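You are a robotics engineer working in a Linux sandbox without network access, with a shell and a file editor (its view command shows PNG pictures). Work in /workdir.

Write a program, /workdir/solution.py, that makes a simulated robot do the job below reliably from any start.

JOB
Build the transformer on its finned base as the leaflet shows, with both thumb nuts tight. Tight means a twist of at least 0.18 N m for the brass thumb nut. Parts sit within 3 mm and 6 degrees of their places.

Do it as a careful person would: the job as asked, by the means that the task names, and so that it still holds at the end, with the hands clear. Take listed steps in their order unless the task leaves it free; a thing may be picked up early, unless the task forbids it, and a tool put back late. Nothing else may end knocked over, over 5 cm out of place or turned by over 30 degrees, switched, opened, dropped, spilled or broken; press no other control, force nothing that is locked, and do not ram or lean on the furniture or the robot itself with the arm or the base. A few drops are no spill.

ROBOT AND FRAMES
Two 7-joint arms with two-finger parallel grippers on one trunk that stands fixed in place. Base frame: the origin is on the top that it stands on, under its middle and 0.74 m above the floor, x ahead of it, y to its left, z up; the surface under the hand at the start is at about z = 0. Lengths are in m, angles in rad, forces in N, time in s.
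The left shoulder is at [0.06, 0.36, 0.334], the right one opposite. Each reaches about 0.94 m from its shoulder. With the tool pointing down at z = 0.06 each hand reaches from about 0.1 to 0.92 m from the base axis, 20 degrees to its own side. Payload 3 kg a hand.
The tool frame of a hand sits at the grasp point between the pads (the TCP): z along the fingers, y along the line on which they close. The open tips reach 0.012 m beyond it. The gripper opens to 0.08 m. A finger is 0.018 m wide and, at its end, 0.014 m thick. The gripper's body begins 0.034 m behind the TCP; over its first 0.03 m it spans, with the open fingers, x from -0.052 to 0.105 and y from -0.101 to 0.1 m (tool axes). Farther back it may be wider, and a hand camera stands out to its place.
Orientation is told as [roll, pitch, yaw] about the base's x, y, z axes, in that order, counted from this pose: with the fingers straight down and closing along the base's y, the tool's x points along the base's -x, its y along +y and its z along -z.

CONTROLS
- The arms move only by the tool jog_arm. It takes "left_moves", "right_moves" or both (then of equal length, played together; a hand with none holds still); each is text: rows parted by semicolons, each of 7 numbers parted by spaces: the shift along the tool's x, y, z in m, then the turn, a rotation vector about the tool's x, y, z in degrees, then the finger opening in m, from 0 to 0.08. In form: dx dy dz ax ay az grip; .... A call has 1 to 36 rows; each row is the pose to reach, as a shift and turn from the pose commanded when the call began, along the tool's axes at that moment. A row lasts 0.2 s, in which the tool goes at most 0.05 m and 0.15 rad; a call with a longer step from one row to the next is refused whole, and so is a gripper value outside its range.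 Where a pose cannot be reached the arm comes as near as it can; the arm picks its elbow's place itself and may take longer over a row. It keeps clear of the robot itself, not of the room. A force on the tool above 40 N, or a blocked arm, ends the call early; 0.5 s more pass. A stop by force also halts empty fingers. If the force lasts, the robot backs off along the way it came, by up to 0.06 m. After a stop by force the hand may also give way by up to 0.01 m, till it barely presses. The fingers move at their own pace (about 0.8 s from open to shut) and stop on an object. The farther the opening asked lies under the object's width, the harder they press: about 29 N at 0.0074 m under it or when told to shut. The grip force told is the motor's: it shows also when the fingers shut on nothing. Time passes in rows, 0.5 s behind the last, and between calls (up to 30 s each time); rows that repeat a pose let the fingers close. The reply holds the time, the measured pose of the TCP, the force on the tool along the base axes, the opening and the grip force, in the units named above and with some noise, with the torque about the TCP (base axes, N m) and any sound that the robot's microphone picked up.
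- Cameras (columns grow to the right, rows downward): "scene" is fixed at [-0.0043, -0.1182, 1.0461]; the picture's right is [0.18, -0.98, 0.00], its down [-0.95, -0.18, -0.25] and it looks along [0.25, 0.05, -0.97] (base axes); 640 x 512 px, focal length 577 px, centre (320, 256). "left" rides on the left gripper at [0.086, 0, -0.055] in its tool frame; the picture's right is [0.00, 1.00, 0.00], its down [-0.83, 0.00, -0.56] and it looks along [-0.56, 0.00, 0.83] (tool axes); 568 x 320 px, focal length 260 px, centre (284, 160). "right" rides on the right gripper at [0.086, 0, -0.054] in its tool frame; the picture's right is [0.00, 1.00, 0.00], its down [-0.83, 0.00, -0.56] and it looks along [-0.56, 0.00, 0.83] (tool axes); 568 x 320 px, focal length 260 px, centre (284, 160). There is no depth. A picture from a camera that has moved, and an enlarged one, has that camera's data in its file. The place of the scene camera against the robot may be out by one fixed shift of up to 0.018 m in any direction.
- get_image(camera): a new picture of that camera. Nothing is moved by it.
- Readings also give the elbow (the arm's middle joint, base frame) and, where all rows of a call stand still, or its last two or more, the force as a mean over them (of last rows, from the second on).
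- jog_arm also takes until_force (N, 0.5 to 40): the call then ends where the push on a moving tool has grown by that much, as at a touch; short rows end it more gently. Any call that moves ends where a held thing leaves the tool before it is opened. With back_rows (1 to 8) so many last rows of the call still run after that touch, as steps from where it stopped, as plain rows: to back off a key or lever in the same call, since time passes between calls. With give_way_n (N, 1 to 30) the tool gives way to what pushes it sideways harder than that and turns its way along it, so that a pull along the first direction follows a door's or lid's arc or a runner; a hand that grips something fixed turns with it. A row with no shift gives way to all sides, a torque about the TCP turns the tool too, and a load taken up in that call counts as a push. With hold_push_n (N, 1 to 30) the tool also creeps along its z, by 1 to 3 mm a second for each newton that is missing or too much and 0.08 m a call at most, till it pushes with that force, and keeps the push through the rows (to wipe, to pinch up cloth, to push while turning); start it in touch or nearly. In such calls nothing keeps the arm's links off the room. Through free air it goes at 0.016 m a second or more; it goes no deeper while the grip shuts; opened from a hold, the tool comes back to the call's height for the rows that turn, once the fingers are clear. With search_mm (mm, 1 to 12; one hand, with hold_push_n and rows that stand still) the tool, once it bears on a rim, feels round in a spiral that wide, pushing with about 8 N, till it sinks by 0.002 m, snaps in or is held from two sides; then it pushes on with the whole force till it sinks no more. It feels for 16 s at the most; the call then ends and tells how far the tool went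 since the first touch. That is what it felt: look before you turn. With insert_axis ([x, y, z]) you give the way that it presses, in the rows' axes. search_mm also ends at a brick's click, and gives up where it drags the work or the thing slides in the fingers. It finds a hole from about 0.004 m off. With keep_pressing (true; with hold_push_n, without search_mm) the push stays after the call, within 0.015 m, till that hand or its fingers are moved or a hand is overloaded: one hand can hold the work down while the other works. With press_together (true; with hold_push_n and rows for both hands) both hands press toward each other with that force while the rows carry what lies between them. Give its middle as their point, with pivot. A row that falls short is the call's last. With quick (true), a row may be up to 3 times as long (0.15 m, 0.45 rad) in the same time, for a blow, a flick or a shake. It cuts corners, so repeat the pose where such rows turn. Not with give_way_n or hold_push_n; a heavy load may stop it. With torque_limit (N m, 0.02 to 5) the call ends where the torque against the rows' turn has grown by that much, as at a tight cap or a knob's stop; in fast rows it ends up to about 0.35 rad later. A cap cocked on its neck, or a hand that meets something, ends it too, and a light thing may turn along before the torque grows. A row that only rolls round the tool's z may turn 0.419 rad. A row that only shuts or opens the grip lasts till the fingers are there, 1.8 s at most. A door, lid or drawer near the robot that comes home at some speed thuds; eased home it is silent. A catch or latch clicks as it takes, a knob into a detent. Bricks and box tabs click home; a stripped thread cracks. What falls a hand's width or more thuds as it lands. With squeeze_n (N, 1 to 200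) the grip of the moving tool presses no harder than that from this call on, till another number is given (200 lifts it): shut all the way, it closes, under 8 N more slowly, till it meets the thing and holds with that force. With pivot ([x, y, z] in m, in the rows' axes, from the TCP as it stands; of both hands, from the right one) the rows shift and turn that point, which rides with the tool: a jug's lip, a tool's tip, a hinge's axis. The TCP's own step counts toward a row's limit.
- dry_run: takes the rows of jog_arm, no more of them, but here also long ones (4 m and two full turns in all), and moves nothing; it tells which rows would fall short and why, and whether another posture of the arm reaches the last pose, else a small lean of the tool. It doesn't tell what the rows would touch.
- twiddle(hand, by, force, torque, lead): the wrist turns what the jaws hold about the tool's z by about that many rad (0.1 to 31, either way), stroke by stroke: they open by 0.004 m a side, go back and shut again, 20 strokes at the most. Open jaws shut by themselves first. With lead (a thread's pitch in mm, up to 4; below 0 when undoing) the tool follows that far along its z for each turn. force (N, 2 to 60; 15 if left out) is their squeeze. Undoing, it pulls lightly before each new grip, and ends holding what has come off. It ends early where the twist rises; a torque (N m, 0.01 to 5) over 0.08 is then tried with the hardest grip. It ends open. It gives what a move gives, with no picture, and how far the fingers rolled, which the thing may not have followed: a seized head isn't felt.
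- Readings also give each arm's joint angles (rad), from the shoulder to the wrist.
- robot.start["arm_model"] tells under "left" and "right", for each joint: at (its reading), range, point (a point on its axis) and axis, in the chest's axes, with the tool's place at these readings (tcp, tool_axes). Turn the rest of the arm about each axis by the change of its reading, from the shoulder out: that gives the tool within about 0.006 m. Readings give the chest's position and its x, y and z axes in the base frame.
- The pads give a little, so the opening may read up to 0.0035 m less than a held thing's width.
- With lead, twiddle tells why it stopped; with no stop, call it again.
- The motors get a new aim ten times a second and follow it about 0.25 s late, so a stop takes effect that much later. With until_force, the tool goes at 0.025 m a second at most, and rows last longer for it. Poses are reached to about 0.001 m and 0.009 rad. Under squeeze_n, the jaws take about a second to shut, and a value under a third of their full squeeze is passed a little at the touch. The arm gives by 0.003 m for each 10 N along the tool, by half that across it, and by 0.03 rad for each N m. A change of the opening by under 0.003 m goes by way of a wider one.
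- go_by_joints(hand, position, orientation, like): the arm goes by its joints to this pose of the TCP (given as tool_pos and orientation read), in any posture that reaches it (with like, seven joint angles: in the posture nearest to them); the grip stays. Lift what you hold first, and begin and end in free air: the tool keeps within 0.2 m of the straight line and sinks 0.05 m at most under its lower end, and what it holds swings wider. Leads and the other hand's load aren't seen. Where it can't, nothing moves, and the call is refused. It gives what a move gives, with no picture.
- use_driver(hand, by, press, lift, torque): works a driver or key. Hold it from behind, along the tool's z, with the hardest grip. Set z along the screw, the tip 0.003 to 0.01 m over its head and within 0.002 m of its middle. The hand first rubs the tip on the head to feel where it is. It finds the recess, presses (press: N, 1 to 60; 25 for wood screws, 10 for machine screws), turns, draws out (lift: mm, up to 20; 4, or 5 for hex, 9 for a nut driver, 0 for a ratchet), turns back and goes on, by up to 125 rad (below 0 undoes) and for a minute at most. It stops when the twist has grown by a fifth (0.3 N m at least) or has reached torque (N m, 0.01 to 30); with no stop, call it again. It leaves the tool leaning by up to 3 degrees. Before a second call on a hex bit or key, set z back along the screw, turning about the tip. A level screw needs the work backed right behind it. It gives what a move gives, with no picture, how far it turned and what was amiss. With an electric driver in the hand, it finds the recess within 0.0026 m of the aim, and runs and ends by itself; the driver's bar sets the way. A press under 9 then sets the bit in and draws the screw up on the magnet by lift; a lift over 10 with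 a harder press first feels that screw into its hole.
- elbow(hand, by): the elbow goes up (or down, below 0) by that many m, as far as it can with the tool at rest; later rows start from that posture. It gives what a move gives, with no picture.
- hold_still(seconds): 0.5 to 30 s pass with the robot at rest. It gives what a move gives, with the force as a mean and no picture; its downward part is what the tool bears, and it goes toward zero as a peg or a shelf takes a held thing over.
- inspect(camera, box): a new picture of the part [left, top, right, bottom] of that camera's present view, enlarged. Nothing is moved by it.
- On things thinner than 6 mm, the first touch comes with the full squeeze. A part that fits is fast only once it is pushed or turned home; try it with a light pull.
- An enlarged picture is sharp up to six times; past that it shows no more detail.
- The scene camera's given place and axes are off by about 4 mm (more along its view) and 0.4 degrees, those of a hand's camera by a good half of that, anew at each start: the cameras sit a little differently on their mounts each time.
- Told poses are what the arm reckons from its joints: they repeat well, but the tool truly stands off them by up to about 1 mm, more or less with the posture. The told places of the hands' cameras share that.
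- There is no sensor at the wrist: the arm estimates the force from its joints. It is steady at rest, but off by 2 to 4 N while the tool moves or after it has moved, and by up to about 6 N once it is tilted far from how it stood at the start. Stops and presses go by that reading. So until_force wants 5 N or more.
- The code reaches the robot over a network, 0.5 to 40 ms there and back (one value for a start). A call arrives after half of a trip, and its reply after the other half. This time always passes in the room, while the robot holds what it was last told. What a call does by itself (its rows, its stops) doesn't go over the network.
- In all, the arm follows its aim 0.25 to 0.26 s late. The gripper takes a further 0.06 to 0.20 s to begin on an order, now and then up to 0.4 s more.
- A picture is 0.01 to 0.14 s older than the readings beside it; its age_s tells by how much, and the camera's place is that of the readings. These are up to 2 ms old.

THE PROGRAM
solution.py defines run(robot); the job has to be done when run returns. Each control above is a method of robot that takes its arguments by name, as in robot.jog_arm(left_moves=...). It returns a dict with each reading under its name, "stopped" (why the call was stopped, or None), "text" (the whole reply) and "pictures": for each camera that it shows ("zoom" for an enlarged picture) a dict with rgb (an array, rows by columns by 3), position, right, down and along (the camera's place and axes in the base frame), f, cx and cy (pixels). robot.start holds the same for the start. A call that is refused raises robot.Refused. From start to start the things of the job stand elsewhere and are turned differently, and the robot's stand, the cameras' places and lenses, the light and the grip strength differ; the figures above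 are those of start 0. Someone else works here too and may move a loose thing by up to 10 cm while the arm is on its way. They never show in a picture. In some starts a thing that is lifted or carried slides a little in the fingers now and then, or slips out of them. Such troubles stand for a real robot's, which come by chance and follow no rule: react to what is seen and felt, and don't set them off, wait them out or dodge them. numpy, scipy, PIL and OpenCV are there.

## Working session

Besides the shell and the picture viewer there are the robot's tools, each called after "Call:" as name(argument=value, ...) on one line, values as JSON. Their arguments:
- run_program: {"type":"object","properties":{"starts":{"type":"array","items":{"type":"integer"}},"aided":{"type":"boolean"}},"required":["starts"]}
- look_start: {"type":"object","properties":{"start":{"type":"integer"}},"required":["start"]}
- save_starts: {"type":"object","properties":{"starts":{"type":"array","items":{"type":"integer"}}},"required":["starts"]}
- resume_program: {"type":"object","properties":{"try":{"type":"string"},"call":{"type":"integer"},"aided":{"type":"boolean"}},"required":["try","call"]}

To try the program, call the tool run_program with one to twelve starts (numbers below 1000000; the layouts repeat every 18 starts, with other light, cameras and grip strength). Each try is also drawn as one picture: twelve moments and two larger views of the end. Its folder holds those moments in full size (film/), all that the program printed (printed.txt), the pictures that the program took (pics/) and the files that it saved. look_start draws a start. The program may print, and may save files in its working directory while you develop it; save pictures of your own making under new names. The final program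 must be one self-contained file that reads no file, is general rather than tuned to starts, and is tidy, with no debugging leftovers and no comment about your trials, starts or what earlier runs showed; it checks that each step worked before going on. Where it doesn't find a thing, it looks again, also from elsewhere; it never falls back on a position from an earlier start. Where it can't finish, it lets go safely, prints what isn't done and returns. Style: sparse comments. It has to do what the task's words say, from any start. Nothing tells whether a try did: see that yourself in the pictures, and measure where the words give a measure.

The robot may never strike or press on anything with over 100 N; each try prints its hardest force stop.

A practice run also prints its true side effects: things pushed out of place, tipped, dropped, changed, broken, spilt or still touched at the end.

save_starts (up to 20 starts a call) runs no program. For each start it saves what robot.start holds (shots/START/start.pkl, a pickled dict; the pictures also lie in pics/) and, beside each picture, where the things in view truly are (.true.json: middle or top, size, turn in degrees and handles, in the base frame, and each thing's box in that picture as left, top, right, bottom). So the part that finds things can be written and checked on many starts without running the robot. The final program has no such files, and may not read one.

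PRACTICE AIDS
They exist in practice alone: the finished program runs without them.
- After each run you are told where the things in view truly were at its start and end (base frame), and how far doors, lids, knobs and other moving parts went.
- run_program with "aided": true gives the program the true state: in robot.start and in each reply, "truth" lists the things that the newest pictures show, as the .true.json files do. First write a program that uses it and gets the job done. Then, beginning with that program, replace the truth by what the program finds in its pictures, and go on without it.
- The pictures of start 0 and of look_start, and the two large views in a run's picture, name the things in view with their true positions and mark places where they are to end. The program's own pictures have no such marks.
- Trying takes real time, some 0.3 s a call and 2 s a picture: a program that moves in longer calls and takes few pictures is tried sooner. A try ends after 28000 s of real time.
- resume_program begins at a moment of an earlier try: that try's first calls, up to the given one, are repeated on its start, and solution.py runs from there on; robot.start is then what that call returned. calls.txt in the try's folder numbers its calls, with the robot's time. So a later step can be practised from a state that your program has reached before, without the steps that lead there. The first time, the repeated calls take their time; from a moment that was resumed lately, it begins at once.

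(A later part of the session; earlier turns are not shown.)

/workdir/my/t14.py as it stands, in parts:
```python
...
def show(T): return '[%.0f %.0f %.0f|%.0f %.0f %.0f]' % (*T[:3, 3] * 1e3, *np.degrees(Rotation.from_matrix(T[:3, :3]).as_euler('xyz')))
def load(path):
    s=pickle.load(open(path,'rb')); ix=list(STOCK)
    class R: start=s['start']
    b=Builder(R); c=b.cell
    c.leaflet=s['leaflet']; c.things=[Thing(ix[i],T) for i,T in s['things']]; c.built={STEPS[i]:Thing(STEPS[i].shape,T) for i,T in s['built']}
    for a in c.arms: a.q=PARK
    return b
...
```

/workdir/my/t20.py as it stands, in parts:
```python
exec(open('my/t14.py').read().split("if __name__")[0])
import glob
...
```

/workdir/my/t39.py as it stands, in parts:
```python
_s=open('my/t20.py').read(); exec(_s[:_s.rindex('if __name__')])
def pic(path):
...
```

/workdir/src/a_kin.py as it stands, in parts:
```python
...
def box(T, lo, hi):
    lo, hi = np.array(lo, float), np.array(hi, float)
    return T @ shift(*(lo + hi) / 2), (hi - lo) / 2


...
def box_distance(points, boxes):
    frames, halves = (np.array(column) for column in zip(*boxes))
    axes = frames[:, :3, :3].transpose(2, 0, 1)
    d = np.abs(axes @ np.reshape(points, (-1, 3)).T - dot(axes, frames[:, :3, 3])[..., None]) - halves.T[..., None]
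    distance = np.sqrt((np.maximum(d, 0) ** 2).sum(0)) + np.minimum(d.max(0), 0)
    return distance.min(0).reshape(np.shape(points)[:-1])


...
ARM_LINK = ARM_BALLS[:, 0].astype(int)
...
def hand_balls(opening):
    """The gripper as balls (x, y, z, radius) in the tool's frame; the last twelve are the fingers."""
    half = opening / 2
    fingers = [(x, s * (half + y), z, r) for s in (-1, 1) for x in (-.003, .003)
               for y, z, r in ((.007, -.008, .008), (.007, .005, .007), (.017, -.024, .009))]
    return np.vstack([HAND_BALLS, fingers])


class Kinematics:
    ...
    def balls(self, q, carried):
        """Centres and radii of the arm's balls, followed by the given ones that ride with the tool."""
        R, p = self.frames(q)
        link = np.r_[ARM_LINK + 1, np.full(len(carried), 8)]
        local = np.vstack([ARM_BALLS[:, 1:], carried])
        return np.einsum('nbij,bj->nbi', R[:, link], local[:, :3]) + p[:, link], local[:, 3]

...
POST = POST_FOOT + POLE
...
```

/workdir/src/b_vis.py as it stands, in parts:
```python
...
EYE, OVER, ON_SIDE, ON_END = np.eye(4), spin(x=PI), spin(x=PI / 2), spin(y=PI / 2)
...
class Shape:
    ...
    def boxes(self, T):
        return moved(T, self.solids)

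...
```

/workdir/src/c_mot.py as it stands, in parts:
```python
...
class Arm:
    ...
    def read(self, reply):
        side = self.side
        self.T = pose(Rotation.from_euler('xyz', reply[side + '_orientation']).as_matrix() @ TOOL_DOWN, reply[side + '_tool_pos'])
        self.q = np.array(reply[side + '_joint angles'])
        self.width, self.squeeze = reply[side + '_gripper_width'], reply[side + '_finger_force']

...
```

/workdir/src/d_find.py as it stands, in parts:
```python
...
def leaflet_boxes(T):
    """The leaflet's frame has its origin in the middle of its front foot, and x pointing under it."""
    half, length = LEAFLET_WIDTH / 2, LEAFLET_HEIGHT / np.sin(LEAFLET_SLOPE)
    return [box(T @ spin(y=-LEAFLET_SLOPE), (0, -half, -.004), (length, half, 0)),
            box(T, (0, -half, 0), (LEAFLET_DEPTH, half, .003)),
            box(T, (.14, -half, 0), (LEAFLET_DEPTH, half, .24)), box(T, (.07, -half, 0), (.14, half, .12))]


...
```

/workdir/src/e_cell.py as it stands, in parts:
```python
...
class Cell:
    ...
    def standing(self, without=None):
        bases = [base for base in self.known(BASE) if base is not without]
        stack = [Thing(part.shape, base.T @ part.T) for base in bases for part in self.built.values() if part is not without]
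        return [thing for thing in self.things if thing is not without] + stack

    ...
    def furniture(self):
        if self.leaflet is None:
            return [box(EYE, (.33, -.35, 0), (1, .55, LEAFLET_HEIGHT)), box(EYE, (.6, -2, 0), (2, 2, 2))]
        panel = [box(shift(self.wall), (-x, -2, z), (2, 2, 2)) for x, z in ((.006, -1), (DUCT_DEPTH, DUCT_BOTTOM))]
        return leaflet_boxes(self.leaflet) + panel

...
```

Call:
run_program(starts=[112,113,127,131,151,169,129,136,143,145,123,124])

```text
start 112: the program ran to its end; ended at 771 s after 628 calls; force stops 0; side effects: none; picture: runs/048_start112/film.png
truly, at the start (base frame, m): transformer base middle [0.254, -0.136, 0.055], turned 161.0 degrees; ferrite core middle [0.412, 0.022, 0.016], turned 9.0 degrees; wound coil middle [0.21, 0.054, 0.009], turned -94.0 degrees; wound coil middle [0.311, 0.28, 0.014], turned -123.0 degrees; ferrite core middle [0.408, -0.134, 0.016], turned -78.0 degrees; clamp bar middle [0.488, -0.27, 0.005], turned -31.0 degrees; brass thumb nut middle [0.318, -0.366, 0.008], turned -19.0 degrees; brass thumb nut middle [0.409, -0.034, 0.008], turned -120.0 degrees; leaflet middle [0.589, 0.024, 0.133], turned -85.0 degrees
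truly, at the end (base frame, m): transformer base middle [0.243, -0.138, 0.055], turned 154.0 degrees; ferrite core middle [0.243, -0.138, 0.042], turned -26.0 degrees; wound coil middle [0.244, -0.138, 0.044], turned 154.0 degrees; wound coil middle [0.243, -0.138, 0.066], turned 155.0 degrees; ferrite core middle [0.243, -0.138, 0.075], turned 154.0 degrees; clamp bar middle [0.244, -0.138, 0.096], turned 154.0 degrees; brass thumb nut middle [0.201, -0.117, 0.109], turned -104.0 degrees; brass thumb nut middle [0.285, -0.159, 0.109], turned -169.0 degrees
lower core: the core is not where it was
blue coil: the left arm was stopped: stopped in row 7 (left hand): the held thing left the tool; the commanded pose is now the measured one
blue coil: the left arm was stopped: stopped in row 6 (left hand): the held thing left the tool; the commanded pose is now the measured one
blue coil: the right arm was stopped: stopped in row 8 (right hand): the held thing left the tool; the commanded pose is now the measured one
blue coil: the left arm was stopped: stopped in row 8 (left hand): the held thing left the tool; the commanded pose is now the measured one
The transformer is built and both nuts are tight.

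start 113: the program ran to its end; ended at 753 s after 591 calls; force stops 0; side effects: none; picture: runs/048_start113/film.png
truly, at the start (base frame, m): 
truly, at the end (base frame, m): transformer base middle [0.246, 0.24, 0.055], turned -107.0 degrees; ferrite core middle [0.246, 0.24, 0.042], turned -107.0 degrees; wound coil middle [0.247, 0.24, 0.044], turned 72.0 degrees; wound coil middle [0.247, 0.24, 0.066], turned 73.0 degrees; ferrite core middle [0.247, 0.241, 0.075], turned -107.0 degrees; clamp bar middle [0.247, 0.24, 0.096], turned 73.0 degrees; brass thumb nut middle [0.232, 0.195, 0.109], turned 130.0 degrees; brass thumb nut middle [0.26, 0.284, 0.109], turned -93.0 degrees
The transformer is built and both nuts are tight.

start 127: the program ran to its end; ended at 845 s after 738 calls; force stops 0; side effects: none; picture: runs/048_start127/film.png
truly, at the start (base frame, m): 
truly, at the end (base frame, m): transformer base middle [0.154, -0.112, 0.055], turned -69.0 degrees; ferrite core middle [0.154, -0.112, 0.042], turned 111.0 degrees; wound coil middle [0.155, -0.112, 0.044], turned 111.0 degrees; wound coil middle [0.154, -0.112, 0.066], turned 111.0 degrees; ferrite core middle [0.154, -0.113, 0.075], turned 111.0 degrees; clamp bar middle [0.155, -0.112, 0.096], turned -69.0 degrees; brass thumb nut middle [0.171, -0.156, 0.109], turned -175.0 degrees; brass thumb nut middle [0.138, -0.068, 0.109], turned 155.0 degrees
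blue coil: the left arm was stopped: stopped (left hand): the held thing left the tool; the commanded pose is now the measured one
clamp bar: the left arm was stopped: stopped in row 7 (left hand): the held thing left the tool; the commanded pose is now the measured one
second nut: the left arm was stopped: stopped (left hand): the held thing left the tool; the commanded pose is now the measured one
The transformer is built and both nuts are tight.

start 131: the program ran to its end; ended at 724 s after 581 calls; force stops 0; side effects: none; picture: runs/048_start131/film.png
truly, at the start (base frame, m): 
truly, at the end (base frame, m): transformer base middle [0.236, 0.235, 0.055], turned -110.0 degrees; ferrite core middle [0.237, 0.235, 0.042], turned 70.0 degrees; wound coil middle [0.237, 0.235, 0.044], turned 70.0 degrees; wound coil middle [0.237, 0.235, 0.066], turned 70.0 degrees; ferrite core middle [0.237, 0.236, 0.075], turned -110.0 degrees; clamp bar middle [0.237, 0.235, 0.096], turned 70.0 degrees; brass thumb nut middle [0.22, 0.19, 0.109], turned 126.0 degrees; brass thumb nut middle [0.252, 0.279, 0.109], turned -100.0 degrees
yellow coil: the yellow coil is not where it was
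The transformer is built and both nuts are tight.

start 151: the program ran to its end; ended at 982 s after 823 calls; force stops 0; side effects: none; picture: runs/048_start151/film.png
truly, at the start (base frame, m): transformer base middle [0.192, 0.068, 0.055], turned -160.0 degrees; ferrite core middle [0.227, -0.058, 0.016], turned 4.0 degrees; wound coil middle [0.222, 0.236, 0.009], turned 144.0 degrees; wound coil middle [0.006, 0.099, 0.014], turned -123.0 degrees; ferrite core middle [0.141, -0.087, 0.016], turned -106.0 degrees; clamp bar middle [0.051, -0.164, 0.005], turned 103.0 degrees; brass thumb nut middle [0.425, -0.212, 0.008], turned -67.0 degrees; brass thumb nut middle [0.297, -0.455, 0.008], turned -110.0 degrees; leaflet middle [0.46, 0.043, 0.133], turned -97.0 degrees
truly, at the end (base frame, m): transformer base middle [0.193, 0.066, 0.055], turned -165.0 degrees; ferrite core middle [0.193, 0.066, 0.042], turned 15.0 degrees; wound coil middle [0.193, 0.066, 0.044], turned -165.0 degrees; wound coil middle [0.193, 0.066, 0.066], turned -165.0 degrees; ferrite core middle [0.193, 0.066, 0.075], turned -165.0 degrees; clamp bar middle [0.193, 0.066, 0.096], turned 15.0 degrees; brass thumb nut middle [0.238, 0.078, 0.109], turned -111.0 degrees; brass thumb nut middle [0.147, 0.054, 0.109], turned -67.0 degrees
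blue coil: the right arm fell short
upper core: the left arm was stopped: stopped in row 7 (left hand): the held thing left the tool; the commanded pose is now the measured one
upper core: the core is not where it was
first nut: the right arm was stopped: stopped in row 8 (right hand): the held thing left the tool; the commanded pose is now the measured one
The transformer is built and both nuts are tight.

start 169: the program ran to its end; ended at 1174 s after 846 calls; force stops 0; side effects: none; picture: runs/048_start169/film.png
truly, at the start (base frame, m): transformer base middle [0.192, 0.068, 0.055], turned -160.0 degrees; ferrite core middle [0.227, -0.058, 0.016], turned 4.0 degrees; wound coil middle [0.222, 0.236, 0.009], turned 144.0 degrees; wound coil middle [0.006, 0.099, 0.014], turned -123.0 degrees; ferrite core middle [0.141, -0.087, 0.016], turned -106.0 degrees; clamp bar middle [0.051, -0.164, 0.005], turned 103.0 degrees; brass thumb nut middle [0.425, -0.212, 0.008], turned -67.0 degrees; brass thumb nut middle [0.297, -0.455, 0.008], turned -110.0 degrees; leaflet middle [0.46, 0.043, 0.133], turned -97.0 degrees
truly, at the end (base frame, m): transformer base middle [0.202, 0.059, 0.055], turned 165.0 degrees; ferrite core middle [0.202, 0.06, 0.042], turned -15.0 degrees; wound coil middle [0.201, 0.06, 0.044], turned 166.0 degrees; wound coil middle [0.202, 0.06, 0.066], turned -15.0 degrees; ferrite core middle [0.202, 0.06, 0.075], turned 165.0 degrees; clamp bar middle [0.203, 0.06, 0.096], turned -15.0 degrees; brass thumb nut middle [0.247, 0.047, 0.109], turned 140.0 degrees; brass thumb nut middle [0.157, 0.071, 0.11], turned 44.0 degrees
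blue coil: the blue coil is not where it was
first nut: the nut is not seen on its stud
first nut: the nut is not seen on its stud
first nut: the nut is not seen on its stud
second nut: the nut is not where it was
second nut: the nut is not where it was
second nut: the base is not where it was
second nut: the base is not where it was
second nut: the base is not where it was
second nut: the right arm was stopped: stopped in row 13 (right hand): the held thing left the tool; the commanded pose is now the measured one
second nut: the base is not where it was
second nut: the nut is not seen on its stud
The transformer is built and both nuts are tight.

start 129: the program ran to its end; ended at 879 s after 647 calls; force stops 0; side effects: none; picture: runs/048_start129/film.png
truly, at the start (base frame, m): transformer base middle [0.205, 0.1, 0.055], turned 104.0 degrees; ferrite core middle [0.2, 0.409, 0.016], turned -96.0 degrees; wound coil middle [0.131, 0.256, 0.009], turned 167.0 degrees; wound coil middle [0.278, 0.234, 0.014], turned 46.0 degrees; ferrite core middle [0.215, -0.165, 0.016], turned -88.0 degrees; clamp bar middle [0.336, 0.015, 0.005], turned -86.0 degrees; brass thumb nut middle [0.338, -0.203, 0.008], turned -174.0 degrees; brass thumb nut middle [0.003, -0.167, 0.008], turned 66.0 degrees; leaflet middle [0.487, 0.021, 0.133], turned -84.0 degrees
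truly, at the end (base frame, m): transformer base middle [0.211, 0.097, 0.055], turned 100.0 degrees; ferrite core middle [0.211, 0.098, 0.042], turned -80.0 degrees; wound coil middle [0.211, 0.098, 0.044], turned -80.0 degrees; wound coil middle [0.211, 0.098, 0.066], turned -80.0 degrees; ferrite core middle [0.211, 0.098, 0.075], turned 100.0 degrees; clamp bar middle [0.211, 0.097, 0.096], turned 100.0 degrees; brass thumb nut middle [0.218, 0.051, 0.109], turned 140.0 degrees; brass thumb nut middle [0.203, 0.144, 0.109], turned 24.0 degrees
The transformer is built and both nuts are tight.

start 136: the program ran to its end; ended at 1002 s after 757 calls; force stops 1, the hardest at 40 N; side effects: none; picture: runs/048_start136/film.png
truly, at the start (base frame, m): transformer base middle [0.27, -0.027, 0.055], turned -43.0 degrees; wound coil middle [0.315, 0.108, 0.009], turned 67.0 degrees; wound coil middle [0.24, 0.322, 0.014], turned -81.0 degrees; ferrite core middle [0.215, -0.171, 0.016], turned -83.0 degrees; clamp bar middle [0.328, -0.4, 0.005], turned 3.0 degrees; brass thumb nut middle [0.428, -0.38, 0.008], turned 173.0 degrees; brass thumb nut middle [0.174, -0.276, 0.008], turned 10.0 degrees; leaflet middle [0.512, 0.077, 0.133], turned -98.0 degrees
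truly, at the end (base frame, m): transformer base middle [0.27, -0.029, 0.055], turned -49.0 degrees; ferrite core middle [0.27, -0.03, 0.075], turned 131.0 degrees; wound coil middle [0.27, -0.029, 0.044], turned -48.0 degrees; wound coil middle [0.27, -0.029, 0.066], turned -49.0 degrees; ferrite core middle [0.27, -0.029, 0.042], turned -49.0 degrees; clamp bar middle [0.27, -0.028, 0.096], turned 131.0 degrees; brass thumb nut middle [0.301, -0.064, 0.109], turned -146.0 degrees; brass thumb nut middle [0.239, 0.006, 0.109], turned -115.0 degrees
lower core: the left arm was stopped: stopped in row 6 (left hand): the arm was blocked; the commanded pose is now the measured one
lower core: the left arm was stopped: stopped in row 8 (left hand): the held thing left the tool; the commanded pose is now the measured one
upper core: the right arm was stopped: stopped in row 3 (right hand): the force on the tool passed its limit at 40 N (the readings are from after the stop); the commanded pose is now the measured one
upper core: the left arm was stopped: stopped in row 8 (left hand): the held thing left the tool; the commanded pose is now the measured one
clamp bar: the clamp bar is not where it was
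The transformer is built and both nuts are tight.

start 143: the program ran to its end; ended at 879 s after 563 calls; force stops 0; side effects: none; picture: runs/048_start143/film.png
truly, at the start (base frame, m): 
truly, at the end (base frame, m): transformer base middle [0.263, 0.057, 0.055], turned 14.0 degrees; ferrite core middle [0.263, 0.057, 0.042], turned -166.0 degrees; wound coil middle [0.263, 0.057, 0.045], turned 14.0 degrees; wound coil middle [0.263, 0.057, 0.067], turned 14.0 degrees; ferrite core middle [0.263, 0.056, 0.075], turned -166.0 degrees; clamp bar middle [0.065, -0.256, 0.005], turned -8.0 degrees; brass thumb nut middle [0.21, -0.111, 0.008], turned 25.0 degrees; brass thumb nut middle [0.315, -0.225, 0.008], turned 12.0 degrees
clamp bar: the clamp bar is not where it was
clamp bar: no way to take hold of it
clamp bar: no way to take hold of it
clamp bar: no way to take hold of it
clamp bar: no way to take hold of it
clamp bar: no way to take hold of it
clamp bar: no way to take hold of it
clamp bar: no way to take hold of it
clamp bar: no way to take hold of it
Stopped because it took too many tries. Not done: seat the clamp bar, put on the first nut, tighten the second nut, tighten the first nut, check the clamp.

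start 145: the program ran to its end; ended at 627 s after 551 calls; force stops 0; side effects: none; picture: runs/048_start145/film.png
truly, at the start (base frame, m): 
truly, at the end (base frame, m): transformer base middle [0.152, -0.113, 0.055], turned -74.0 degrees; ferrite core middle [0.152, -0.114, 0.042], turned 106.0 degrees; wound coil middle [0.152, -0.114, 0.044], turned 106.0 degrees; wound coil middle [0.152, -0.114, 0.066], turned 107.0 degrees; ferrite core middle [0.152, -0.114, 0.075], turned 107.0 degrees; clamp bar middle [0.152, -0.114, 0.096], turned -74.0 degrees; brass thumb nut middle [0.165, -0.159, 0.109], turned -173.0 degrees; brass thumb nut middle [0.139, -0.068, 0.109], turned 123.0 degrees
first nut: the left arm was stopped: stopped in row 7 (left hand): the held thing left the tool; the commanded pose is now the measured one
second nut: the left arm was stopped: stopped in row 8 (left hand): the held thing left the tool; the commanded pose is now the measured one
The transformer is built and both nuts are tight.

start 123: the program ran to its end; ended at 741 s after 645 calls; force stops 0; side effects: none; picture: runs/048_start123/film.png
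truly, at the start (base frame, m): transformer base middle [0.24, -0.013, 0.055], turned -91.0 degrees; ferrite core middle [0.115, 0.129, 0.016], turned -100.0 degrees; wound coil middle [0.22, 0.263, 0.009], turned 139.0 degrees; wound coil middle [0.511, 0.241, 0.014], turned 30.0 degrees; ferrite core middle [0.393, -0.208, 0.016], turned -108.0 degrees; clamp bar middle [0.292, -0.176, 0.005], turned 119.0 degrees; brass thumb nut middle [0.415, -0.049, 0.008], turned 51.0 degrees; brass thumb nut middle [0.181, -0.249, 0.008], turned -90.0 degrees; leaflet middle [0.59, -0.039, 0.133], turned -85.0 degrees
truly, at the end (base frame, m): transformer base middle [0.236, -0.006, 0.055], turned -95.0 degrees; ferrite core middle [0.236, -0.006, 0.042], turned -95.0 degrees; wound coil middle [0.235, -0.006, 0.044], turned 85.0 degrees; wound coil middle [0.236, -0.006, 0.066], turned 85.0 degrees; ferrite core middle [0.236, -0.006, 0.075], turned -95.0 degrees; clamp bar middle [0.237, -0.006, 0.096], turned 85.0 degrees; brass thumb nut middle [0.24, 0.041, 0.109], turned -168.0 degrees; brass thumb nut middle [0.232, -0.053, 0.109], turned 7.0 degrees
yellow coil: the yellow coil is not where it was
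blue coil: the right arm was stopped: stopped in row 7 (right hand): the held thing left the tool; the commanded pose is now the measured one
blue coil: the left arm was stopped: stopped (left hand): the held thing left the tool; the commanded pose is now the measured one
upper core: the left arm was stopped: stopped in row 8 (left hand): the held thing left the tool; the commanded pose is now the measured one
first nut: the left arm was stopped: stopped in row 7 (left hand): the held thing left the tool; the commanded pose is now the measured one
The transformer is built and both nuts are tight.

start 124: the program ran to its end; ended at 754 s after 686 calls; force stops 0; side effects: none; picture: runs/048_start124/film.png
truly, at the start (base frame, m): transformer base middle [0.283, 0.102, 0.055], turned -123.0 degrees; ferrite core middle [0.342, 0.244, 0.016], turned -111.0 degrees; wound coil middle [0.153, 0.148, 0.009], turned -56.0 degrees; wound coil middle [0.348, 0.382, 0.014], turned 44.0 degrees; ferrite core middle [0.332, -0.138, 0.016], turned -68.0 degrees; clamp bar middle [0.206, -0.216, 0.005], turned 115.0 degrees; brass thumb nut middle [0.473, -0.197, 0.008], turned -16.0 degrees; brass thumb nut middle [0.218, -0.078, 0.008], turned -49.0 degrees; leaflet middle [0.595, 0.08, 0.133], turned -95.0 degrees
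truly, at the end (base frame, m): transformer base middle [0.286, 0.106, 0.055], turned -128.0 degrees; ferrite core middle [0.286, 0.107, 0.042], turned -127.0 degrees; wound coil middle [0.286, 0.107, 0.044], turned -127.0 degrees; wound coil middle [0.286, 0.107, 0.066], turned 52.0 degrees; ferrite core middle [0.286, 0.107, 0.075], turned -128.0 degrees; clamp bar middle [0.287, 0.106, 0.096], turned -128.0 degrees; brass thumb nut middle [0.314, 0.143, 0.109], turned 66.0 degrees; brass thumb nut middle [0.257, 0.069, 0.109], turned 106.0 degrees
first nut: the nut is not where it was
The transformer is built and both nuts are tight.
```

```bash
cd /workdir && awk '/STATE state5/{f=1} f' runs/048_start169/dev.txt | grep -v "roll<\|set_grip<" | cut -c1-235 | head -130
```

```text
[302 450s] STATE state5 302
[302 450s] >> plan first nut
[302 450s] << plan ('right', '[425.6 -214.4 0.0|0.0 0.0 -0.0]', 'tool', '[425.6 -214.4 17.2|0.0 -25.8 90.0]', 0.14, 1.65, 'least', 0.4, None, ('[440.0 -300.0 0.0|0.0 0.0 -0.0]', 'tool', '[440.0 -300.0 17.2|0.0 -25.8 90.0]')) cpu 2.3
[302 450s] >> reach_for 
[307 458s]   recognise#130 base [207.  39.  30.] None
[308 458s]   recognise#131 nut [ 426. -214.    8.] [424.1 -213.2 0.3|0.0 0.1 -0.0]
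[308 458s]   fit#132 refit nut share 0.98 n 90 d [-1.5 1.1 0.3|0.0 0.0 0.0] 
[309 460s] right jog_arm move<reach_for  p [ 423.6 -228.4   48.6] err [-0.5 0.1 -0.1|0.0 0.1 0.1] w 50.2 ff 0.0 F [ 0.5 -2.  -0.2] q [-1.38  1.14  1.1   2.63 -1.46  0.56 -0.59]  
[310 460s]   fit#133 refit nut share 0.94 n 89 d [0.2 0.2 0.4|-0.0 0.2 -0.1] 
[311 462s] right jog_arm move<reach_for  p [ 424.  -221.7   33.3] err [-0.3 -0.9 -0.1|0.0 0.1 0.0] w 50.2 ff 0.1 F [ 0.1 -1.2  1.2] q [-1.33  1.16  1.05  2.6  -1.52  0.54 -0.54]  
[312 463s] right jog_arm feel_to<reach_for {'until_force': 8} p [ 424.5 -213.1   17.3] err [0.2 -0.1 0.1|0.0 -0.0 -0.0] w 50.2 ff 0.1 F [-0.3 -0.8 -0.4] q [-1.28  1.19  1.01  2.57 -1.58  0.54 -0.5 ]  
[312 463s] >> pick 
[314 467s] right jog_arm pick<g  p [ 424.1 -271.   144.3] err [-0.3 0.4 0.3|-0.1 0.0 -0.0] w 25.0 ff 37.0 F [-1.6 -0.1 -2.6] q [-1.73  1.11  1.47  2.75 -1.11  0.77 -0.81]  
[315 467s]   fit#134 check_load nut share 1.00 n 75 d [-0.5 -0.1 0.6|-0.1 0.1 -0.0] 
[315 467s] >> lay_down 
[317 469s]   fit#135 check_load nut share 1.00 n 75 d [-0.0 -0.2 0.0|-0.0 0.0 -0.0] 
[318 471s] right jog_arm move<lay_down  p [ 439.8 -299.9   29.3] err [-0.7 -0.0 0.6|0.0 -0.0 0.1] w 25.0 ff 36.8 F [-0.4 -1.7 -0.9] q [-1.43  1.    1.01  2.61 -1.24  0.45 -0.9 ]  
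[319 473s] right jog_arm lay_down<g {'until_force': 6} p [ 440.4 -300.    17.3] err [0.6 -0.1 0.5|0.0 0.0 0.0] w 25.0 ff 36.6 F [-0.1 -0.4  0.9] q [-1.39  1.02  0.96  2.58 -1.26  0.43 -0.89] stopped in row 8 (right hand): the force on 
[321 476s] right jog_arm lay_down<g  p [ 439.9 -361.2  153.6] err [-0.5 -0.1 0.4|0.0 0.0 0.0] w 39.0 ff 0.0 F [-0.9  1.  -0.5] q [-1.92  1.    1.52  2.69 -0.85  0.81 -1.18]  
[322 476s]   recognise#136 nut [ 440. -300.    8.] [439.7 -299.9 0.5|0.0 0.1 -0.0]
[322 476s]   fit#137 refit nut share 0.96 n 90 d [-0.3 -0.0 0.5|0.0 0.0 0.0] 
[327 484s]   recognise#138 base [194.  79.  30.] [192.6 69.1 -1.4|-0.1 0.1 19.6]
[327 484s] >> plan first nut
[327 484s] << plan ('right', '[439.8 -300.0 0.0|0.0 0.0 0.0]', 'tool', '[439.8 -300.0 15.0|0.0 0.0 30.0]', 0.14, 3.51, 'least', 0.4, None, None) cpu 0.6
[327 484s] >> reach_for 
[332 490s]   recognise#139 nut [ 440. -300.    8.] [439.6 -299.6 -0.1|-0.0 -0.0 0.0]
[332 490s]   fit#140 refit nut share 0.99 n 94 d [-0.2 0.4 -0.0|-0.0 -0.0 0.0] 
[333 492s] right jog_arm move<reach_for  p [ 439.3 -299.5   48.9] err [-0.3 0.1 -1.1|-0.1 0.1 0.0] w 49.9 ff 0.1 F [-0.3 -0.3  0.4] q [-1.15  0.6   1.05  2.63 -1.25  0.55  0.51]  
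[334 492s]   fit#141 refit nut share 0.96 n 93 d [0.4 0.3 0.5|0.1 0.0 0.0] 
[335 494s] right jog_arm move<reach_for  p [ 440.9 -299.4   32.9] err [0.9 -0.1 -0.1|0.0 0.0 0.0] w 49.9 ff 0.1 F [-2.  -1.   2.1] q [-1.08  0.64  0.98  2.6  -1.32  0.54  0.55]  
[336 495s] right jog_arm feel_to<reach_for {'until_force': 8} p [ 440.4 -299.4   15.8] err [0.4 -0.1 0.8|0.0 0.0 0.0] w 49.9 ff 0.1 F [0.4 0.8 0.7] q [-1.02  0.68  0.91  2.57 -1.4   0.53  0.6 ]  
[336 495s] >> pick 
[338 500s] right jog_arm pick<g  p [ 440.3 -298.8  155.9] err [0.0 0.6 0.2|-0.0 -0.2 -0.0] w 25.0 ff 36.5 F [ 0.4 -0.7  1.5] q [-1.7   0.57  1.73  2.71 -0.89  0.75  0.27]  
[339 500s]   fit#142 check_load nut share 0.98 n 82 d [-0.4 0.4 1.2|-0.1 0.2 -0.0] 
[339 500s] >> insert right first nut
[349 514s]   fit#143 refit base share 0.92 n 546 d [-1.6 -1.2 0.4|-0.1 -0.0 -0.1] 
[350 514s]   fit#144 check_load nut share 0.96 n 81 d [-0.2 -0.1 -0.1|0.0 -0.1 -0.0] 
[351 515s] right jog_arm move<line_up  p [236.   83.7 134.8] err [-0.4 -0.0 0.3|0.1 0.1 0.1] w 24.6 ff 36.9 F [-2.   1.6  1.8] q [ 1.06  0.15  0.13  2.48 -0.03  0.52 -0.17]  
[352 515s]   fit#145 refit base share 0.92 n 549 d [0.1 -0.2 0.7|-0.1 -0.1 0.1] 
[352 515s]   fit#146 check_load nut share 0.98 n 81 d [0.3 0.1 -0.2|0.1 -0.3 -0.0] 
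[353 518s] right jog_arm insert<g {'until_force': 6} p [236.5  83.9 122.3] err [0.1 0.5 3.8|0.3 0.0 0.0] w 24.6 ff 37.0 F [-0.6 -0.2  2. ] q [ 1.06  0.18  0.12  2.48 -0.04  0.48 -0.17] stopped in row 8 (right hand): the force on the to
[354 519s] right jog_arm insert<g {'hold_push_n': np.float64(12.0), 'give_way_n': 2} p [236.5  83.9 122.2] err [0.0 0.0 -0.1|0.1 -0.1 -0.0] w 24.6 ff 36.2 F [-0.9 -1.1 10.7] q [ 1.06  0.18  0.12  2.48 -0.04  0.48 -0.17]  
[355 519s]   fit#147 refit base share 0.93 n 461 d [0.1 0.1 0.3|-0.1 -0.1 -0.1] 
[355 519s]   fit#148 check_load nut share 0.98 n 81 d [-0.0 -0.0 0.0|-0.1 0.1 -0.0] 
[355 519s] LEFT [6.02 6.02 6.03 6.03 6.15 6.15 6.17 6.16]
[356 521s] right jog_arm set_in<advance  p [236.5  83.8 121.8] err [0.0 -0.1 -0.5|-0.2 0.0 -114.7] w 24.6 ff 36.8 F [-2.7 -1.4 10.1] q [ 1.29  0.18 -0.09  2.48  0.04  0.48  1.78]  
[358 524s] right jog_arm move<set_in  p [235.   82.5 119.4] err [-0.7 -0.8 -3.7|0.2 0.0 0.0] w 38.7 ff 0.0 F [-1.1 -0.2  0.8] q [ 1.29  0.18 -0.09  2.48  0.04  0.47  1.78]  
[359 525s] right jog_arm move<set_in  p [236.3  82.8 122.5] err [0.6 -0.5 -0.6|-0.4 0.1 -0.0] w 38.7 ff 0.1 F [-2.  -1.6  1.5] q [ 1.29  0.18 -0.09  2.48  0.04  0.5   1.78]  
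[359 525s] >> hand_at first nut
[359 525s] >> run_down right first nut 
[360 528s] right jog_arm g<run_on  p [235.6  83.3 122.7] err [-0.1 0.0 -0.4|-0.5 -0.0 -61.8] w 38.7 ff 0.1 F [ 0.  -0.3  1.1] q [ 0.61  0.21  0.55  2.47 -0.22  0.51 -3.25]  
[361 528s]   fit#149 refit base share 0.61 n 501 d [-0.0 -0.3 0.1|-0.0 -0.1 0.5] 
[361 528s]   fit#150 refit base share 0.61 n 506 d [-0.2 -1.5 0.4|-0.0 -0.1 1.6] 
[361 528s]   fit#151 refit base share 0.68 n 560 d [1.4 -1.4 1.2|-0.0 0.0 5.4] 
[361 528s]   fit#152 refit base share 0.45 n 526 d [0.1 -1.4 -0.7|-0.0 -0.0 2.6] 
[361 528s]   fit#153 refit base share 0.40 n 486 d [-0.5 -1.3 -0.8|-0.0 -0.0 0.4] 
[361 528s]   fit#154 refit base share 0.35 n 486 d [-0.1 0.0 1.0|-0.0 -0.0 0.3] 
[361 528s]   fit#155 refit base share 0.34 n 486 d [-0.1 -1.9 -0.3|-0.0 -0.0 2.1] 
[361 528s]   fit#156 refit base share 0.27 n 525 d [-0.2 -1.7 0.2|-0.0 -0.0 1.8] 
[361 528s]   fit#157 locate nut share 0.88 n 93 d [0.4 -1.3 0.6|0.7 -0.7 -0.0] 
[361 528s]   fit#158 locate nut share 0.88 n 93 d [0.3 -1.3 2.0|0.7 -0.7 -0.0] 
[361 528s] NUT [1.0 -0.9 6.4|0.7 -0.7 30.0]
[362 530s] right jog_arm move<run_down  p [236.7  86.7 123.7] err [0.6 0.1 0.2|0.1 -0.2 -0.2] w 38.7 ff 0.1 F [-0.9 -1.7 -0.5] q [ 0.62  0.21  0.55  2.46 -0.24  0.5  -3.22]  
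[364 535s] right jog_arm run_down<g  p [236.6  87.3 122.9] err [-0.1 0.6 -0.8|-0.5 0.3 72.7] w 25.0 ff 11.0 F [-1.   1.2  1.2] q [ 1.27  0.18 -0.07  2.47  0.02  0.49  1.61]  
[366 540s] right jog_arm g<run_on  p [236.5  86.7 123.1] err [-0.1 -0.6 0.2|0.3 0.3 -72.7] w 39.0 ff 0.1 F [-1.   0.3  0.1] q [ 0.61  0.22  0.55  2.46 -0.25  0.5  -3.21]  
[367 540s]   fit#159 refit base share 0.58 n 549 d [0.3 0.2 -1.4|-0.0 -0.0 0.3] 
[367 540s]   fit#160 refit base share 0.58 n 549 d [0.3 -1.7 -1.4|-0.0 -0.0 2.7] 
[367 540s]   fit#161 refit base share 0.57 n 549 d [0.4 -3.5 -1.4|-0.0 -0.0 4.9] 
[367 540s]   fit#162 refit base share 0.45 n 486 d [-0.6 -1.3 -1.7|-0.0 0.0 -0.2] 
[367 540s]   fit#163 refit base share 0.43 n 486 d [-0.5 -2.2 -1.6|-0.0 0.0 1.0] 
[367 540s]   fit#164 refit base share 0.41 n 486 d [0.3 0.0 0.5|0.0 0.0 1.2] 
[367 540s]   fit#165 refit base share 0.41 n 486 d [0.2 -0.9 -0.2|0.0 0.0 2.4] 
[367 540s]   fit#166 refit base share 0.33 n 486 d [0.2 -1.1 1.0|0.0 0.1 2.8] 
[367 540s]   fit#167 locate nut share 0.26 n 93 d [0.8 -0.6 0.8|0.2 0.9 0.0] 
[367 540s]   fit#168 locate nut share 0.16 n 93 d [0.2 -0.2 1.8|0.2 -0.0 -0.0] 
[367 540s] !! run_down the nut is not seen on its stud
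[367 540s] >> recover first nut 
[369 544s] right jog_arm recover<g  p [236.3  87.1 170.1] err [-0.2 0.4 0.1|0.0 0.0 0.0] w 50.9 ff 0.2 F [-0.9  0.7 -0.3] q [ 0.57  0.09  0.62  2.46 -0.09  0.61 -3.32]  
[370 544s] >> hand_at first nut
[373 550s]   fit#169 refit base share 0.96 n 549 d [1.4 -1.6 0.2|-0.1 -0.1 -0.8] 
[373 550s]   fit#170 locate nut share 0.97 n 94 d [0.3 0.2 -0.1|0.3 -0.5 -0.0] 
[373 550s]   fit#171 locate nut share 0.96 n 94 d [0.4 0.3 1.8|0.4 -0.5 -0.0] 
[374 550s]   fit#172 refit base share 0.93 n 549 d [0.0 -0.0 0.0|-0.1 -0.1 -0.0] 
[374 550s]   fit#173 locate nut share 0.96 n 94 d [0.2 0.1 0.1|0.3 -0.3 -0.0] 
[374 550s]   fit#174 locate nut share 0.96 n 94 d [0.2 0.1 1.5|0.3 -0.4 -0.0] 
[374 550s] NUT [0.2 0.1 5.6|0.3 -0.3 -0.0]
[375 552s] right jog_arm move<hand_at  p [238.1  85.1 142.7] err [0.1 -0.6 1.0|0.4 -0.2 0.1] w 47.7 ff 0.1 F [-0.7  0.4 -0.4] q [ 0.97  0.13  0.21  2.48 -0.06  0.53 -0.18]  
[376 554s] right jog_arm feel_to<hand_at {'until_force': 8} p [238.1  86.1 121.8] err [0.1 0.4 0.1|-0.1 0.0 -0.1] w 50.6 ff 0.1 F [-1.2  0.3  0.7] q [ 0.97  0.19  0.21  2.47 -0.08  0.49 -0.15]  
[376 554s] >> run_down right first nut 
[377 556s] right jog_arm g<run_on  p [237.9  86.5 121.5] err [-0.1 0.8 -0.2|0.1 -0.1 -176.1] w 46.1 ff 0.0 F [-1.4  0.8 -0.2] q [ 0.55  0.23  0.61  2.46 -0.28  0.51 -3.23]  
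[378 556s]   fit#175 refit base share 0.69 n 490 d [0.2 0.3 0.5|-0.0 -0.1 -0.8] 
[378 556s]   fit#176 refit base share 0.69 n 490 d [0.2 -1.5 0.5|-0.0 -0.1 1.4] 
[378 556s]   fit#177 refit base share 0.79 n 487 d [1.5 -1.5 1.0|-0.0 0.1 5.3] 
[378 556s]   fit#178 locate nut share 0.92 n 93 d [0.9 -1.0 -0.0|0.9 -0.3 -0.0] 
[378 556s]   fit#179 locate nut share 0.92 n 93 d [0.9 -1.0 1.5|0.9 -0.3 -0.0] 
[378 556s] NUT [0.9 -1.0 5.6|0.9 -0.3 -0.0]
[379 558s] right jog_arm move<run_down  p [238.7  88.7 122.6] err [0.1 -0.1 0.0|-0.2 0.1 -0.5] w 46.1 ff 0.0 F [-0.6  0.2 -0.1] q [ 0.55  0.24  0.61  2.45 -0.28  0.52 -3.22]  
[381 564s] right jog_arm run_down<g  p [238.5  89.  121.8] err [-0.2 0.3 -0.8|0.4 -0.0 73.1] w 25.6 ff 10.9 F [-1.4  2.4  0.1] q [ 1.23  0.19 -0.04  2.46  0.02  0.49  1.58]  
[383 568s] right jog_arm g<run_on  p [238.3  88.5 121.8] err [-0.2 -0.5 0.0|0.0 -0.2 -72.6] w 39.7 ff 0.1 F [-0.5  0.2 -0.4] q [ 0.55  0.24  0.61  2.45 -0.28  0.51 -3.22]  
[384 568s]   fit#180 refit base share 0.81 n 498 d [1.8 0.8 0.6|-0.0 0.1 1.1] 
[384 568s]   fit#181 locate nut share 0.89 n 93 d [1.0 -1.0 0.5|1.0 -0.4 -0.0] 
[384 568s]   fit#182 locate nut share 0.90 n 93 d [1.0 -1.1 2.0|1.0 -0.4 -0.0] 
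[384 568s] NUT [1.0 -1.1 5.3|1.0 -0.4 -0.0]
[385 569s] right jog_arm move<run_down  p [240.2  91.3 121.6] err [0.5 0.2 -0.3|0.0 0.1 -0.6] w 39.7 ff 0.1 F [-0.3  0.1  0.5] q [ 0.55  0.25  0.61  2.44 -0.28  0.52 -3.21]  
[387 574s] right jog_arm run_down<g  p [240.   91.9 121.1] err [-0.2 0.6 -0.5|0.0 0.1 73.0] w 25.0 ff 10.5 F [-2.5  2.8  0.6] q [ 1.24  0.2  -0.05  2.44  0.02  0.5   1.58]  
[389 579s] right jog_arm g<run_on  p [239.6  90.9 120.5] err [-0.4 -1.0 -0.6|0.1 -0.0 -72.5] w 39.0 ff 0.0 F [-1.6  0.8  0.7] q [ 0.54  0.25  0.61  2.44 -0.29  0.51 -3.22]  
[390 579s]   fit#183 refit base share 0.64 n 495 d [0.7 -0.5 -0.5|0.0 -0.1 -0.9] 
[390 579s]   fit#184 refit base share 0.58 n 501 d [0.8 -1.7 -0.1|0.0 -0.1 0.6] 
[390 579s]   fit#185 refit base share 0.60 n 503 d [-0.3 -2.5 -1.7|-0.0 -0.1 4.4] 
[390 579s]   fit#186 refit base share 0.51 n 523 d [-0.5 -2.4 -0.9|-0.0 -0.1 3.9] 
[390 579s]   fit#187 refit base share 0.40 n 486 d [-1.3 -0.6 -0.2|0.0 0.0 -0.3] 
[390 579s]   fit#188 refit base share 0.38 n 486 d [-1.5 -2.4 -1.1|-0.0 0.0 1.0] 
[390 579s]   fit#189 refit base share 0.40 n 486 d [-0.6 -0.2 -0.0|-0.0 0.0 1.7] 
[390 579s]   fit#190 refit base share 0.36 n 486 d [-0.7 -1.7 -0.4|-0.0 -0.0 3.1] 
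[390 579s]   fit#191 locate nut share 0.88 n 93 d [1.5 -0.2 -0.8|-0.1 0.6 -0.0] 
[390 579s]   fit#192 locate nut share 0.88 n 93 d [1.5 -0.2 0.7|-0.1 0.6 -0.0] 
[390 579s] NUT [1.5 -0.2 3.7|-0.1 0.6 -0.0]
[391 581s] right jog_arm move<run_down  p [240.6  90.6 120. ] err [-0.1 0.4 0.8|0.0 0.1 -0.3] w 39.0 ff 0.1 F [-1.5  0.7  0.7] q [ 0.55  0.25  0.61  2.44 -0.29  0.51 -3.21]  
[393 586s] right jog_arm run_down<g  p [242.6  90.2 119. ] err [2.0 -0.4 -1.0|-0.0 -0.1 73.2] w 25.6 ff 10.9 F [ 3.7 -0.2 -0.5] q [ 1.25  0.2  -0.06  2.45  0.02  0.49  1.57]  
[395 591s] right jog_arm g<run_on  p [241.   90.4 119.2] err [-1.6 0.2 0.2|0.3 -0.1 -72.5] w 39.7 ff 0.1 F [-1.1  0.  -0.5] q [ 0.48  0.27  0.67  2.44 -0.35  0.52 -3.18]  
[396 591s]   fit#193 refit base share 0.81 n 499 d [1.9 1.3 0.8|0.0 0.1 1.0] 
[396 591s]   fit#194 locate nut share 0.90 n 93 d [0.9 -1.0 0.6|1.0 -0.4 -0.0] 
[396 591s]   fit#195 locate nut share 0.91 n 93 d [0.9 -1.1 2.1|1.0 -0.4 -0.0] 
[396 591s] NUT [0.9 -1.1 3.4|1.0 -0.4 -0.0]
[397 592s] right jog_arm move<run_down  p [242.   93.1 120.2] err [0.2 0.2 -0.0|0.1 0.3 -0.6] w 39.7 ff 0.0 F [-0.1 -1.1 -0.4] q [ 0.5   0.27  0.65  2.43 -0.31  0.52 -3.2 ]  
[399 598s] right jog_arm run_down<g  p [241.7  93.6 118.8] err [-0.3 0.5 -1.4|-0.3 -0.4 72.9] w 25.0 ff 10.8 F [0.5 3.4 0. ] q [ 1.23  0.21 -0.04  2.44  0.02  0.49  1.58]  
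[401 602s] right jog_arm g<run_on  p [241.7  92.5 119. ] err [0.0 -1.1 0.2|0.0 0.4 -72.8] w 39.0 ff 0.0 F [-1.4  0.6  2.1] q [ 0.49  0.27  0.66  2.44 -0.34  0.51 -3.18]  
[402 602s]   fit#196 refit base share 0.62 n 494 d [0.1 -0.6 -0.3|0.0 -0.0 -0.6] 
[402 602s]   fit#197 refit base share 0.62 n 499 d [0.2 -1.9 0.0|0.0 -0.1 0.9] 
[402 602s]   fit#198 refit base share 0.76 n 497 d [1.8 -1.7 0.8|-0.0 0.1 4.7] 
```

```bash
cd /workdir && f=runs/048_start136/dev.txt; for p in "was blocked" "passed its limit"; do n=$(grep -n "$p" $f | head -1 | cut -d: -f1); sed -n "$((n-9)),$((n+5))p" $f | cut -c1-300; echo; done
```

```text
[57 66s]   fit#23 refit core share 0.76 n 233 d [0.2 0.1 -0.2|-0.1 -0.1 -0.1] 
[58 68s] left jog_arm move<reach_for  p [ 223.3 -169.5   38.9] err [0.7 0.3 0.2|0.1 0.1 0.0] w 80.0 ff 0.1 F [ 0.3 -2.3  0.7] q [ 1.04  0.6   0.14  2.05  0.55  0.71 -2.32]  
[59 69s] left jog_arm feel_to<reach_for {'until_force': 8} p [ 214.7 -171.1   22.5] err [-0.1 -0.4 -0.0|0.1 0.1 0.0] w 80.0 ff 0.1 F [ 0.9 -2.2 -0.1] q [ 1.05  0.64  0.16  2.05  0.56  0.68 -2.32]  
[59 69s] >> pick 
[60 71s] left jog_arm set_grip<grab {'squeeze_n': 200} p [ 214.7 -171.1   22.6] err [0.0 0.0 0.1|-0.3 -0.6 0.0] w 64.9 ff 32.5 F [ 0.6 -2.3 -0.9] q [ 1.05  0.63  0.16  2.05  0.56  0.66 -2.32]  
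[61 73s] left jog_arm pick<g  p [ 272.4 -163.7  149.6] err [0.8 0.2 -0.1|0.1 0.0 -0.0] w 64.9 ff 32.6 F [-0.5 -0.6 -4.1] q [ 0.99  0.39  0.09  2.03  0.47  0.94 -2.27]  
[62 73s]   fit#24 check_load core share 0.87 n 230 d [0.2 0.1 -0.5|0.6 0.2 -0.0] 
[62 73s] >> lay_down 
[66 79s]   fit#25 check_load core share 0.98 n 230 d [-0.0 -0.1 0.0|-0.0 0.1 0.0] 
[67 81s] left jog_arm move<lay_down  p [ 355.4 -246.4   30.8] err [0.0 0.3 1.4|0.1 0.2 0.5] w 64.9 ff 32.7 F [ 1.2 -2.3 -2.7] q [ 0.7   0.84  0.48  1.88 -2.33  0.71 -0.76] stopped in row 6 (left hand): the arm was blocked; the commanded pose is now the measured one 
[67 81s] TEXT time: 81.2 | left joints allow a turn about the tool's z of: [3.665, -3.491] | the left forearm leant on something, up to 11 N | stops so far: 1 | stopped in row 6 (left hand): the arm was blocked; the commanded pose is now the measured one
[67 81s] !! lay_down the left arm was stopped: stopped in row 6 (left hand): the arm was blocked; the commanded pose is now the measured one
[67 81s] !! pick the left arm was stopped: stopped in row 6 (left hand): the arm was blocked; the commanded pose is now the measured one
[67 81s] >> recover lower core 
[68 83s] left jog_arm recover<g  p [ 355.4 -246.3  170. ] err [0.0 0.1 0.0|0.0 0.0 -0.1] w 64.9 ff 33.0 F [ 0.5 -2.3 -1.4] q [ 0.65  0.52  0.52  2.   -2.05  0.56 -0.96]  

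[265 373s] right jog_arm drag<g {'until_force': 18} p [81.1 73.3 47.7] err [4.8 -16.6 2.2|0.0 0.0 0.1] w 0.0 ff 25.8 F [-2.2  1.3  1.5] q [0.89 0.58 0.42 2.2  0.37 1.04 0.51] stopped in row 15 (right hand): the force on the tool changed by as much as was asked; the commanded pose now  
[266 374s] right jog_arm drag<g  p [80.8 73.1 59.2] err [-0.3 -0.2 -0.5|-0.0 0.0 -0.1] w 0.0 ff 25.4 F [-2.6  1.4  0.4] q [0.89 0.55 0.43 2.21 0.38 1.06 0.52]  
[267 376s] right jog_arm drag<g  p [112.3  90.2  94.2] err [0.4 -0.9 0.2|0.0 0.0 0.0] w 60.2 ff 0.1 F [-1.   0.3  0.8] q [0.85 0.51 0.42 2.13 0.35 1.18 0.53]  
[268 376s]   recognise#116 core [70. 73. 16.] [71.3 62.1 -1.1|0.0 0.0 102.9]
[268 376s] >> plan upper core
[268 376s] << plan ('right', '[71.3 62.1 0.0|-0.0 -0.0 102.9]', 'tool', '[76.2 63.2 22.5|0.0 51.6 12.9]', 0.14, 1.0, 'least', 0.4, None, ('[271.5 186.4 13.4|-81.4 -0.0 -32.1]', 'tool', '[282.9 204.6 21.7|0.0 -29.8 -122.1]')) cpu 3.3
[268 376s] >> reach_for 
[272 383s]   recognise#117 core [71. 62. 16.] [71.1 61.5 0.0|0.1 -0.0 102.6]
[272 383s]   fit#118 refit core share 0.86 n 268 d [-0.5 0.3 0.0|0.1 -0.0 -0.3] 
[273 384s] right jog_arm move<reach_for  p [162.3  83.3  92.7] err [59.5 14.7 48.4|-0.2 -0.1 0.3] w 80.0 ff 0.0 F [-1.2 -0.5 -0.4] q [0.73 0.52 0.38 2.14 0.51 1.19 0.54] stopped in row 3 (right hand): the force on the tool passed its limit at 40 N (the readings are from after the 
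[273 384s] TEXT time: 384.2 | right joints allow a turn about the tool's z of: [1.571, -5.061] | hardest press of base, trunk or arm so far: 45 N | stops so far: 3, the hardest at 40 N | stopped in row 3 (right hand): the force on the tool passed its limit at 40 N (the readings are from after the st
[273 384s] !! reach_for the right arm was stopped: stopped in row 3 (right hand): the force on the tool passed its limit at 40 N (the readings are from after the stop); the commanded pose is now the measured one
[273 384s] >> recover upper core 
[274 385s] right jog_arm set_grip<recover  p [162.4  83.2  92.8] err [0.1 -0.1 0.1|0.1 0.0 -0.1] w 80.0 ff 0.0 F [-1.1 -0.5 -0.3] q [0.73 0.52 0.38 2.14 0.51 1.19 0.54]  
[275 387s] right jog_arm recover<g  p [214.7  94.8 148.6] err [0.4 -0.3 -0.1|0.0 0.0 0.0] w 80.0 ff 0.0 F [-1.9 -0.4 -0.6] q [0.68 0.47 0.36 2.02 0.47 1.37 0.57]  
```

```bash
cd /workdir && cat > my/t44.py <<'E'
_s=open('my/t20.py').read(); exec(_s[:_s.rindex('if __name__')])
def report(b,arm,q,w):
    c=b.cell; q=np.array(q); cen,r=arm.kin.balls(q,hand_balls(w)); cen=cen[0]
    link=np.r_[ARM_LINK,np.full(len(r)-len(ARM_LINK),7)]
    for name,bx in [('leaflet',leaflet_boxes(c.leaflet)),('wall',c.furniture()[-2:]),('post',POST),('table',[box(EYE,(-2,-2,-1),(2,2,0))])]+[(t.shape.name+show(t.T),t.shape.boxes(t.T)) for t in c.standing()]:
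        d=box_distance(cen,bx)-r; d[link<1]=9; i=d.argmin()
        if d[i]<.06: print('  ',name,'gap %.3f'%d[i],'ball',i,'link',link[i],cen[i])
b=load('runs/048_start136/state0.pkl'); b.cell.wall=.675
print(show(b.cell.leaflet))
report(b,b.cell.arms[0],[0.7,0.84,0.48,1.88,-2.33,0.71,-0.76],.065)
b=load('runs/048_start136/state3.pkl'); b.cell.wall=.675
report(b,b.cell.arms[1],[0.73,0.52,0.38,2.14,0.51,1.19,0.54],.08)
E
OMP_NUM_THREADS=1 python3 my/t44.py; sed -n "/^\[66 /,/^\[67 /p;/^\[27[0-3] /p" runs/048_start136/dev.txt | cut -c1-420; grep -n "^27[0-4]\b\|^6[5-7]\b" runs/048_start136/calls.txt | cut -c1-500; grep -c . runs/048_start136/go.txt; grep -h "leant\|hardest press" runs/04*/dev.txt | cut -c1-60 | wc -l; grep -l "leant\|hardest press" runs/0[34]*/dev.txt
```

```text
[413 87 0|0 0 -8]
   leaflet gap 0.034 ball 35 link 7 [ 0.37  -0.157  0.064]
   table gap 0.019 ball 51 link 7 [ 0.305 -0.2    0.033]
   core[212 -173 33|180 -0 96] gap 0.044 ball 54 link 7 [ 0.286 -0.202  0.043]
   base[270 -27 0|0 -0 -43] gap -0.000 ball 35 link 7 [0.223 0.014 0.127]
   core[270 -27 26|-0 0 137] gap 0.052 ball 35 link 7 [0.223 0.014 0.127]
   blue coil[270 -27 53|-0 0 137] gap 0.040 ball 35 link 7 [0.223 0.014 0.127]
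[66 79s]   fit#25 check_load core share 0.98 n 230 d [-0.0 -0.1 0.0|-0.0 0.1 0.0] 
[67 81s] left jog_arm move<lay_down  p [ 355.4 -246.4   30.8] err [0.0 0.3 1.4|0.1 0.2 0.5] w 64.9 ff 32.7 F [ 1.2 -2.3 -2.7] q [ 0.7   0.84  0.48  1.88 -2.33  0.71 -0.76] stopped in row 6 (left hand): the arm was blocked; the commanded pose is now the measured one 
[272 383s]   recognise#117 core [71. 62. 16.] [71.1 61.5 0.0|0.1 -0.0 102.6]
[272 383s]   fit#118 refit core share 0.86 n 268 d [-0.5 0.3 0.0|0.1 -0.0 -0.3] 
[273 384s] right jog_arm move<reach_for  p [162.3  83.3  92.7] err [59.5 14.7 48.4|-0.2 -0.1 0.3] w 80.0 ff 0.0 F [-1.2 -0.5 -0.4] q [0.73 0.52 0.38 2.14 0.51 1.19 0.54] stopped in row 3 (right hand): the force on the tool passed its limit at 40 N (the readings are from after the 
[273 384s] TEXT time: 384.2 | right joints allow a turn about the tool's z of: [1.571, -5.061] | hardest press of base, trunk or arm so far: 45 N | stops so far: 3, the hardest at 40 N | stopped in row 3 (right hand): the force on the tool passed its limit at 40 N (the readings are from after the stop); the commanded pose is now the measured one
[273 384s] !! reach_for the right arm was stopped: stopped in row 3 (right hand): the force on the tool passed its limit at 40 N (the readings are from after the stop); the commanded pose is now the measured one
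[273 384s] >> recover upper core 
65:65 79.2 s go_by_joints
66:66 79.2 s inspect
67:67 81.2 s jog_arm
270:270 382.8 s go_by_joints
271:271 382.8 s get_image
272:272 382.8 s inspect
273:273 384.2 s jog_arm
274:274 385.1 s jog_arm
157
3
runs/038_start21/dev.txt
runs/048_start136/dev.txt
```

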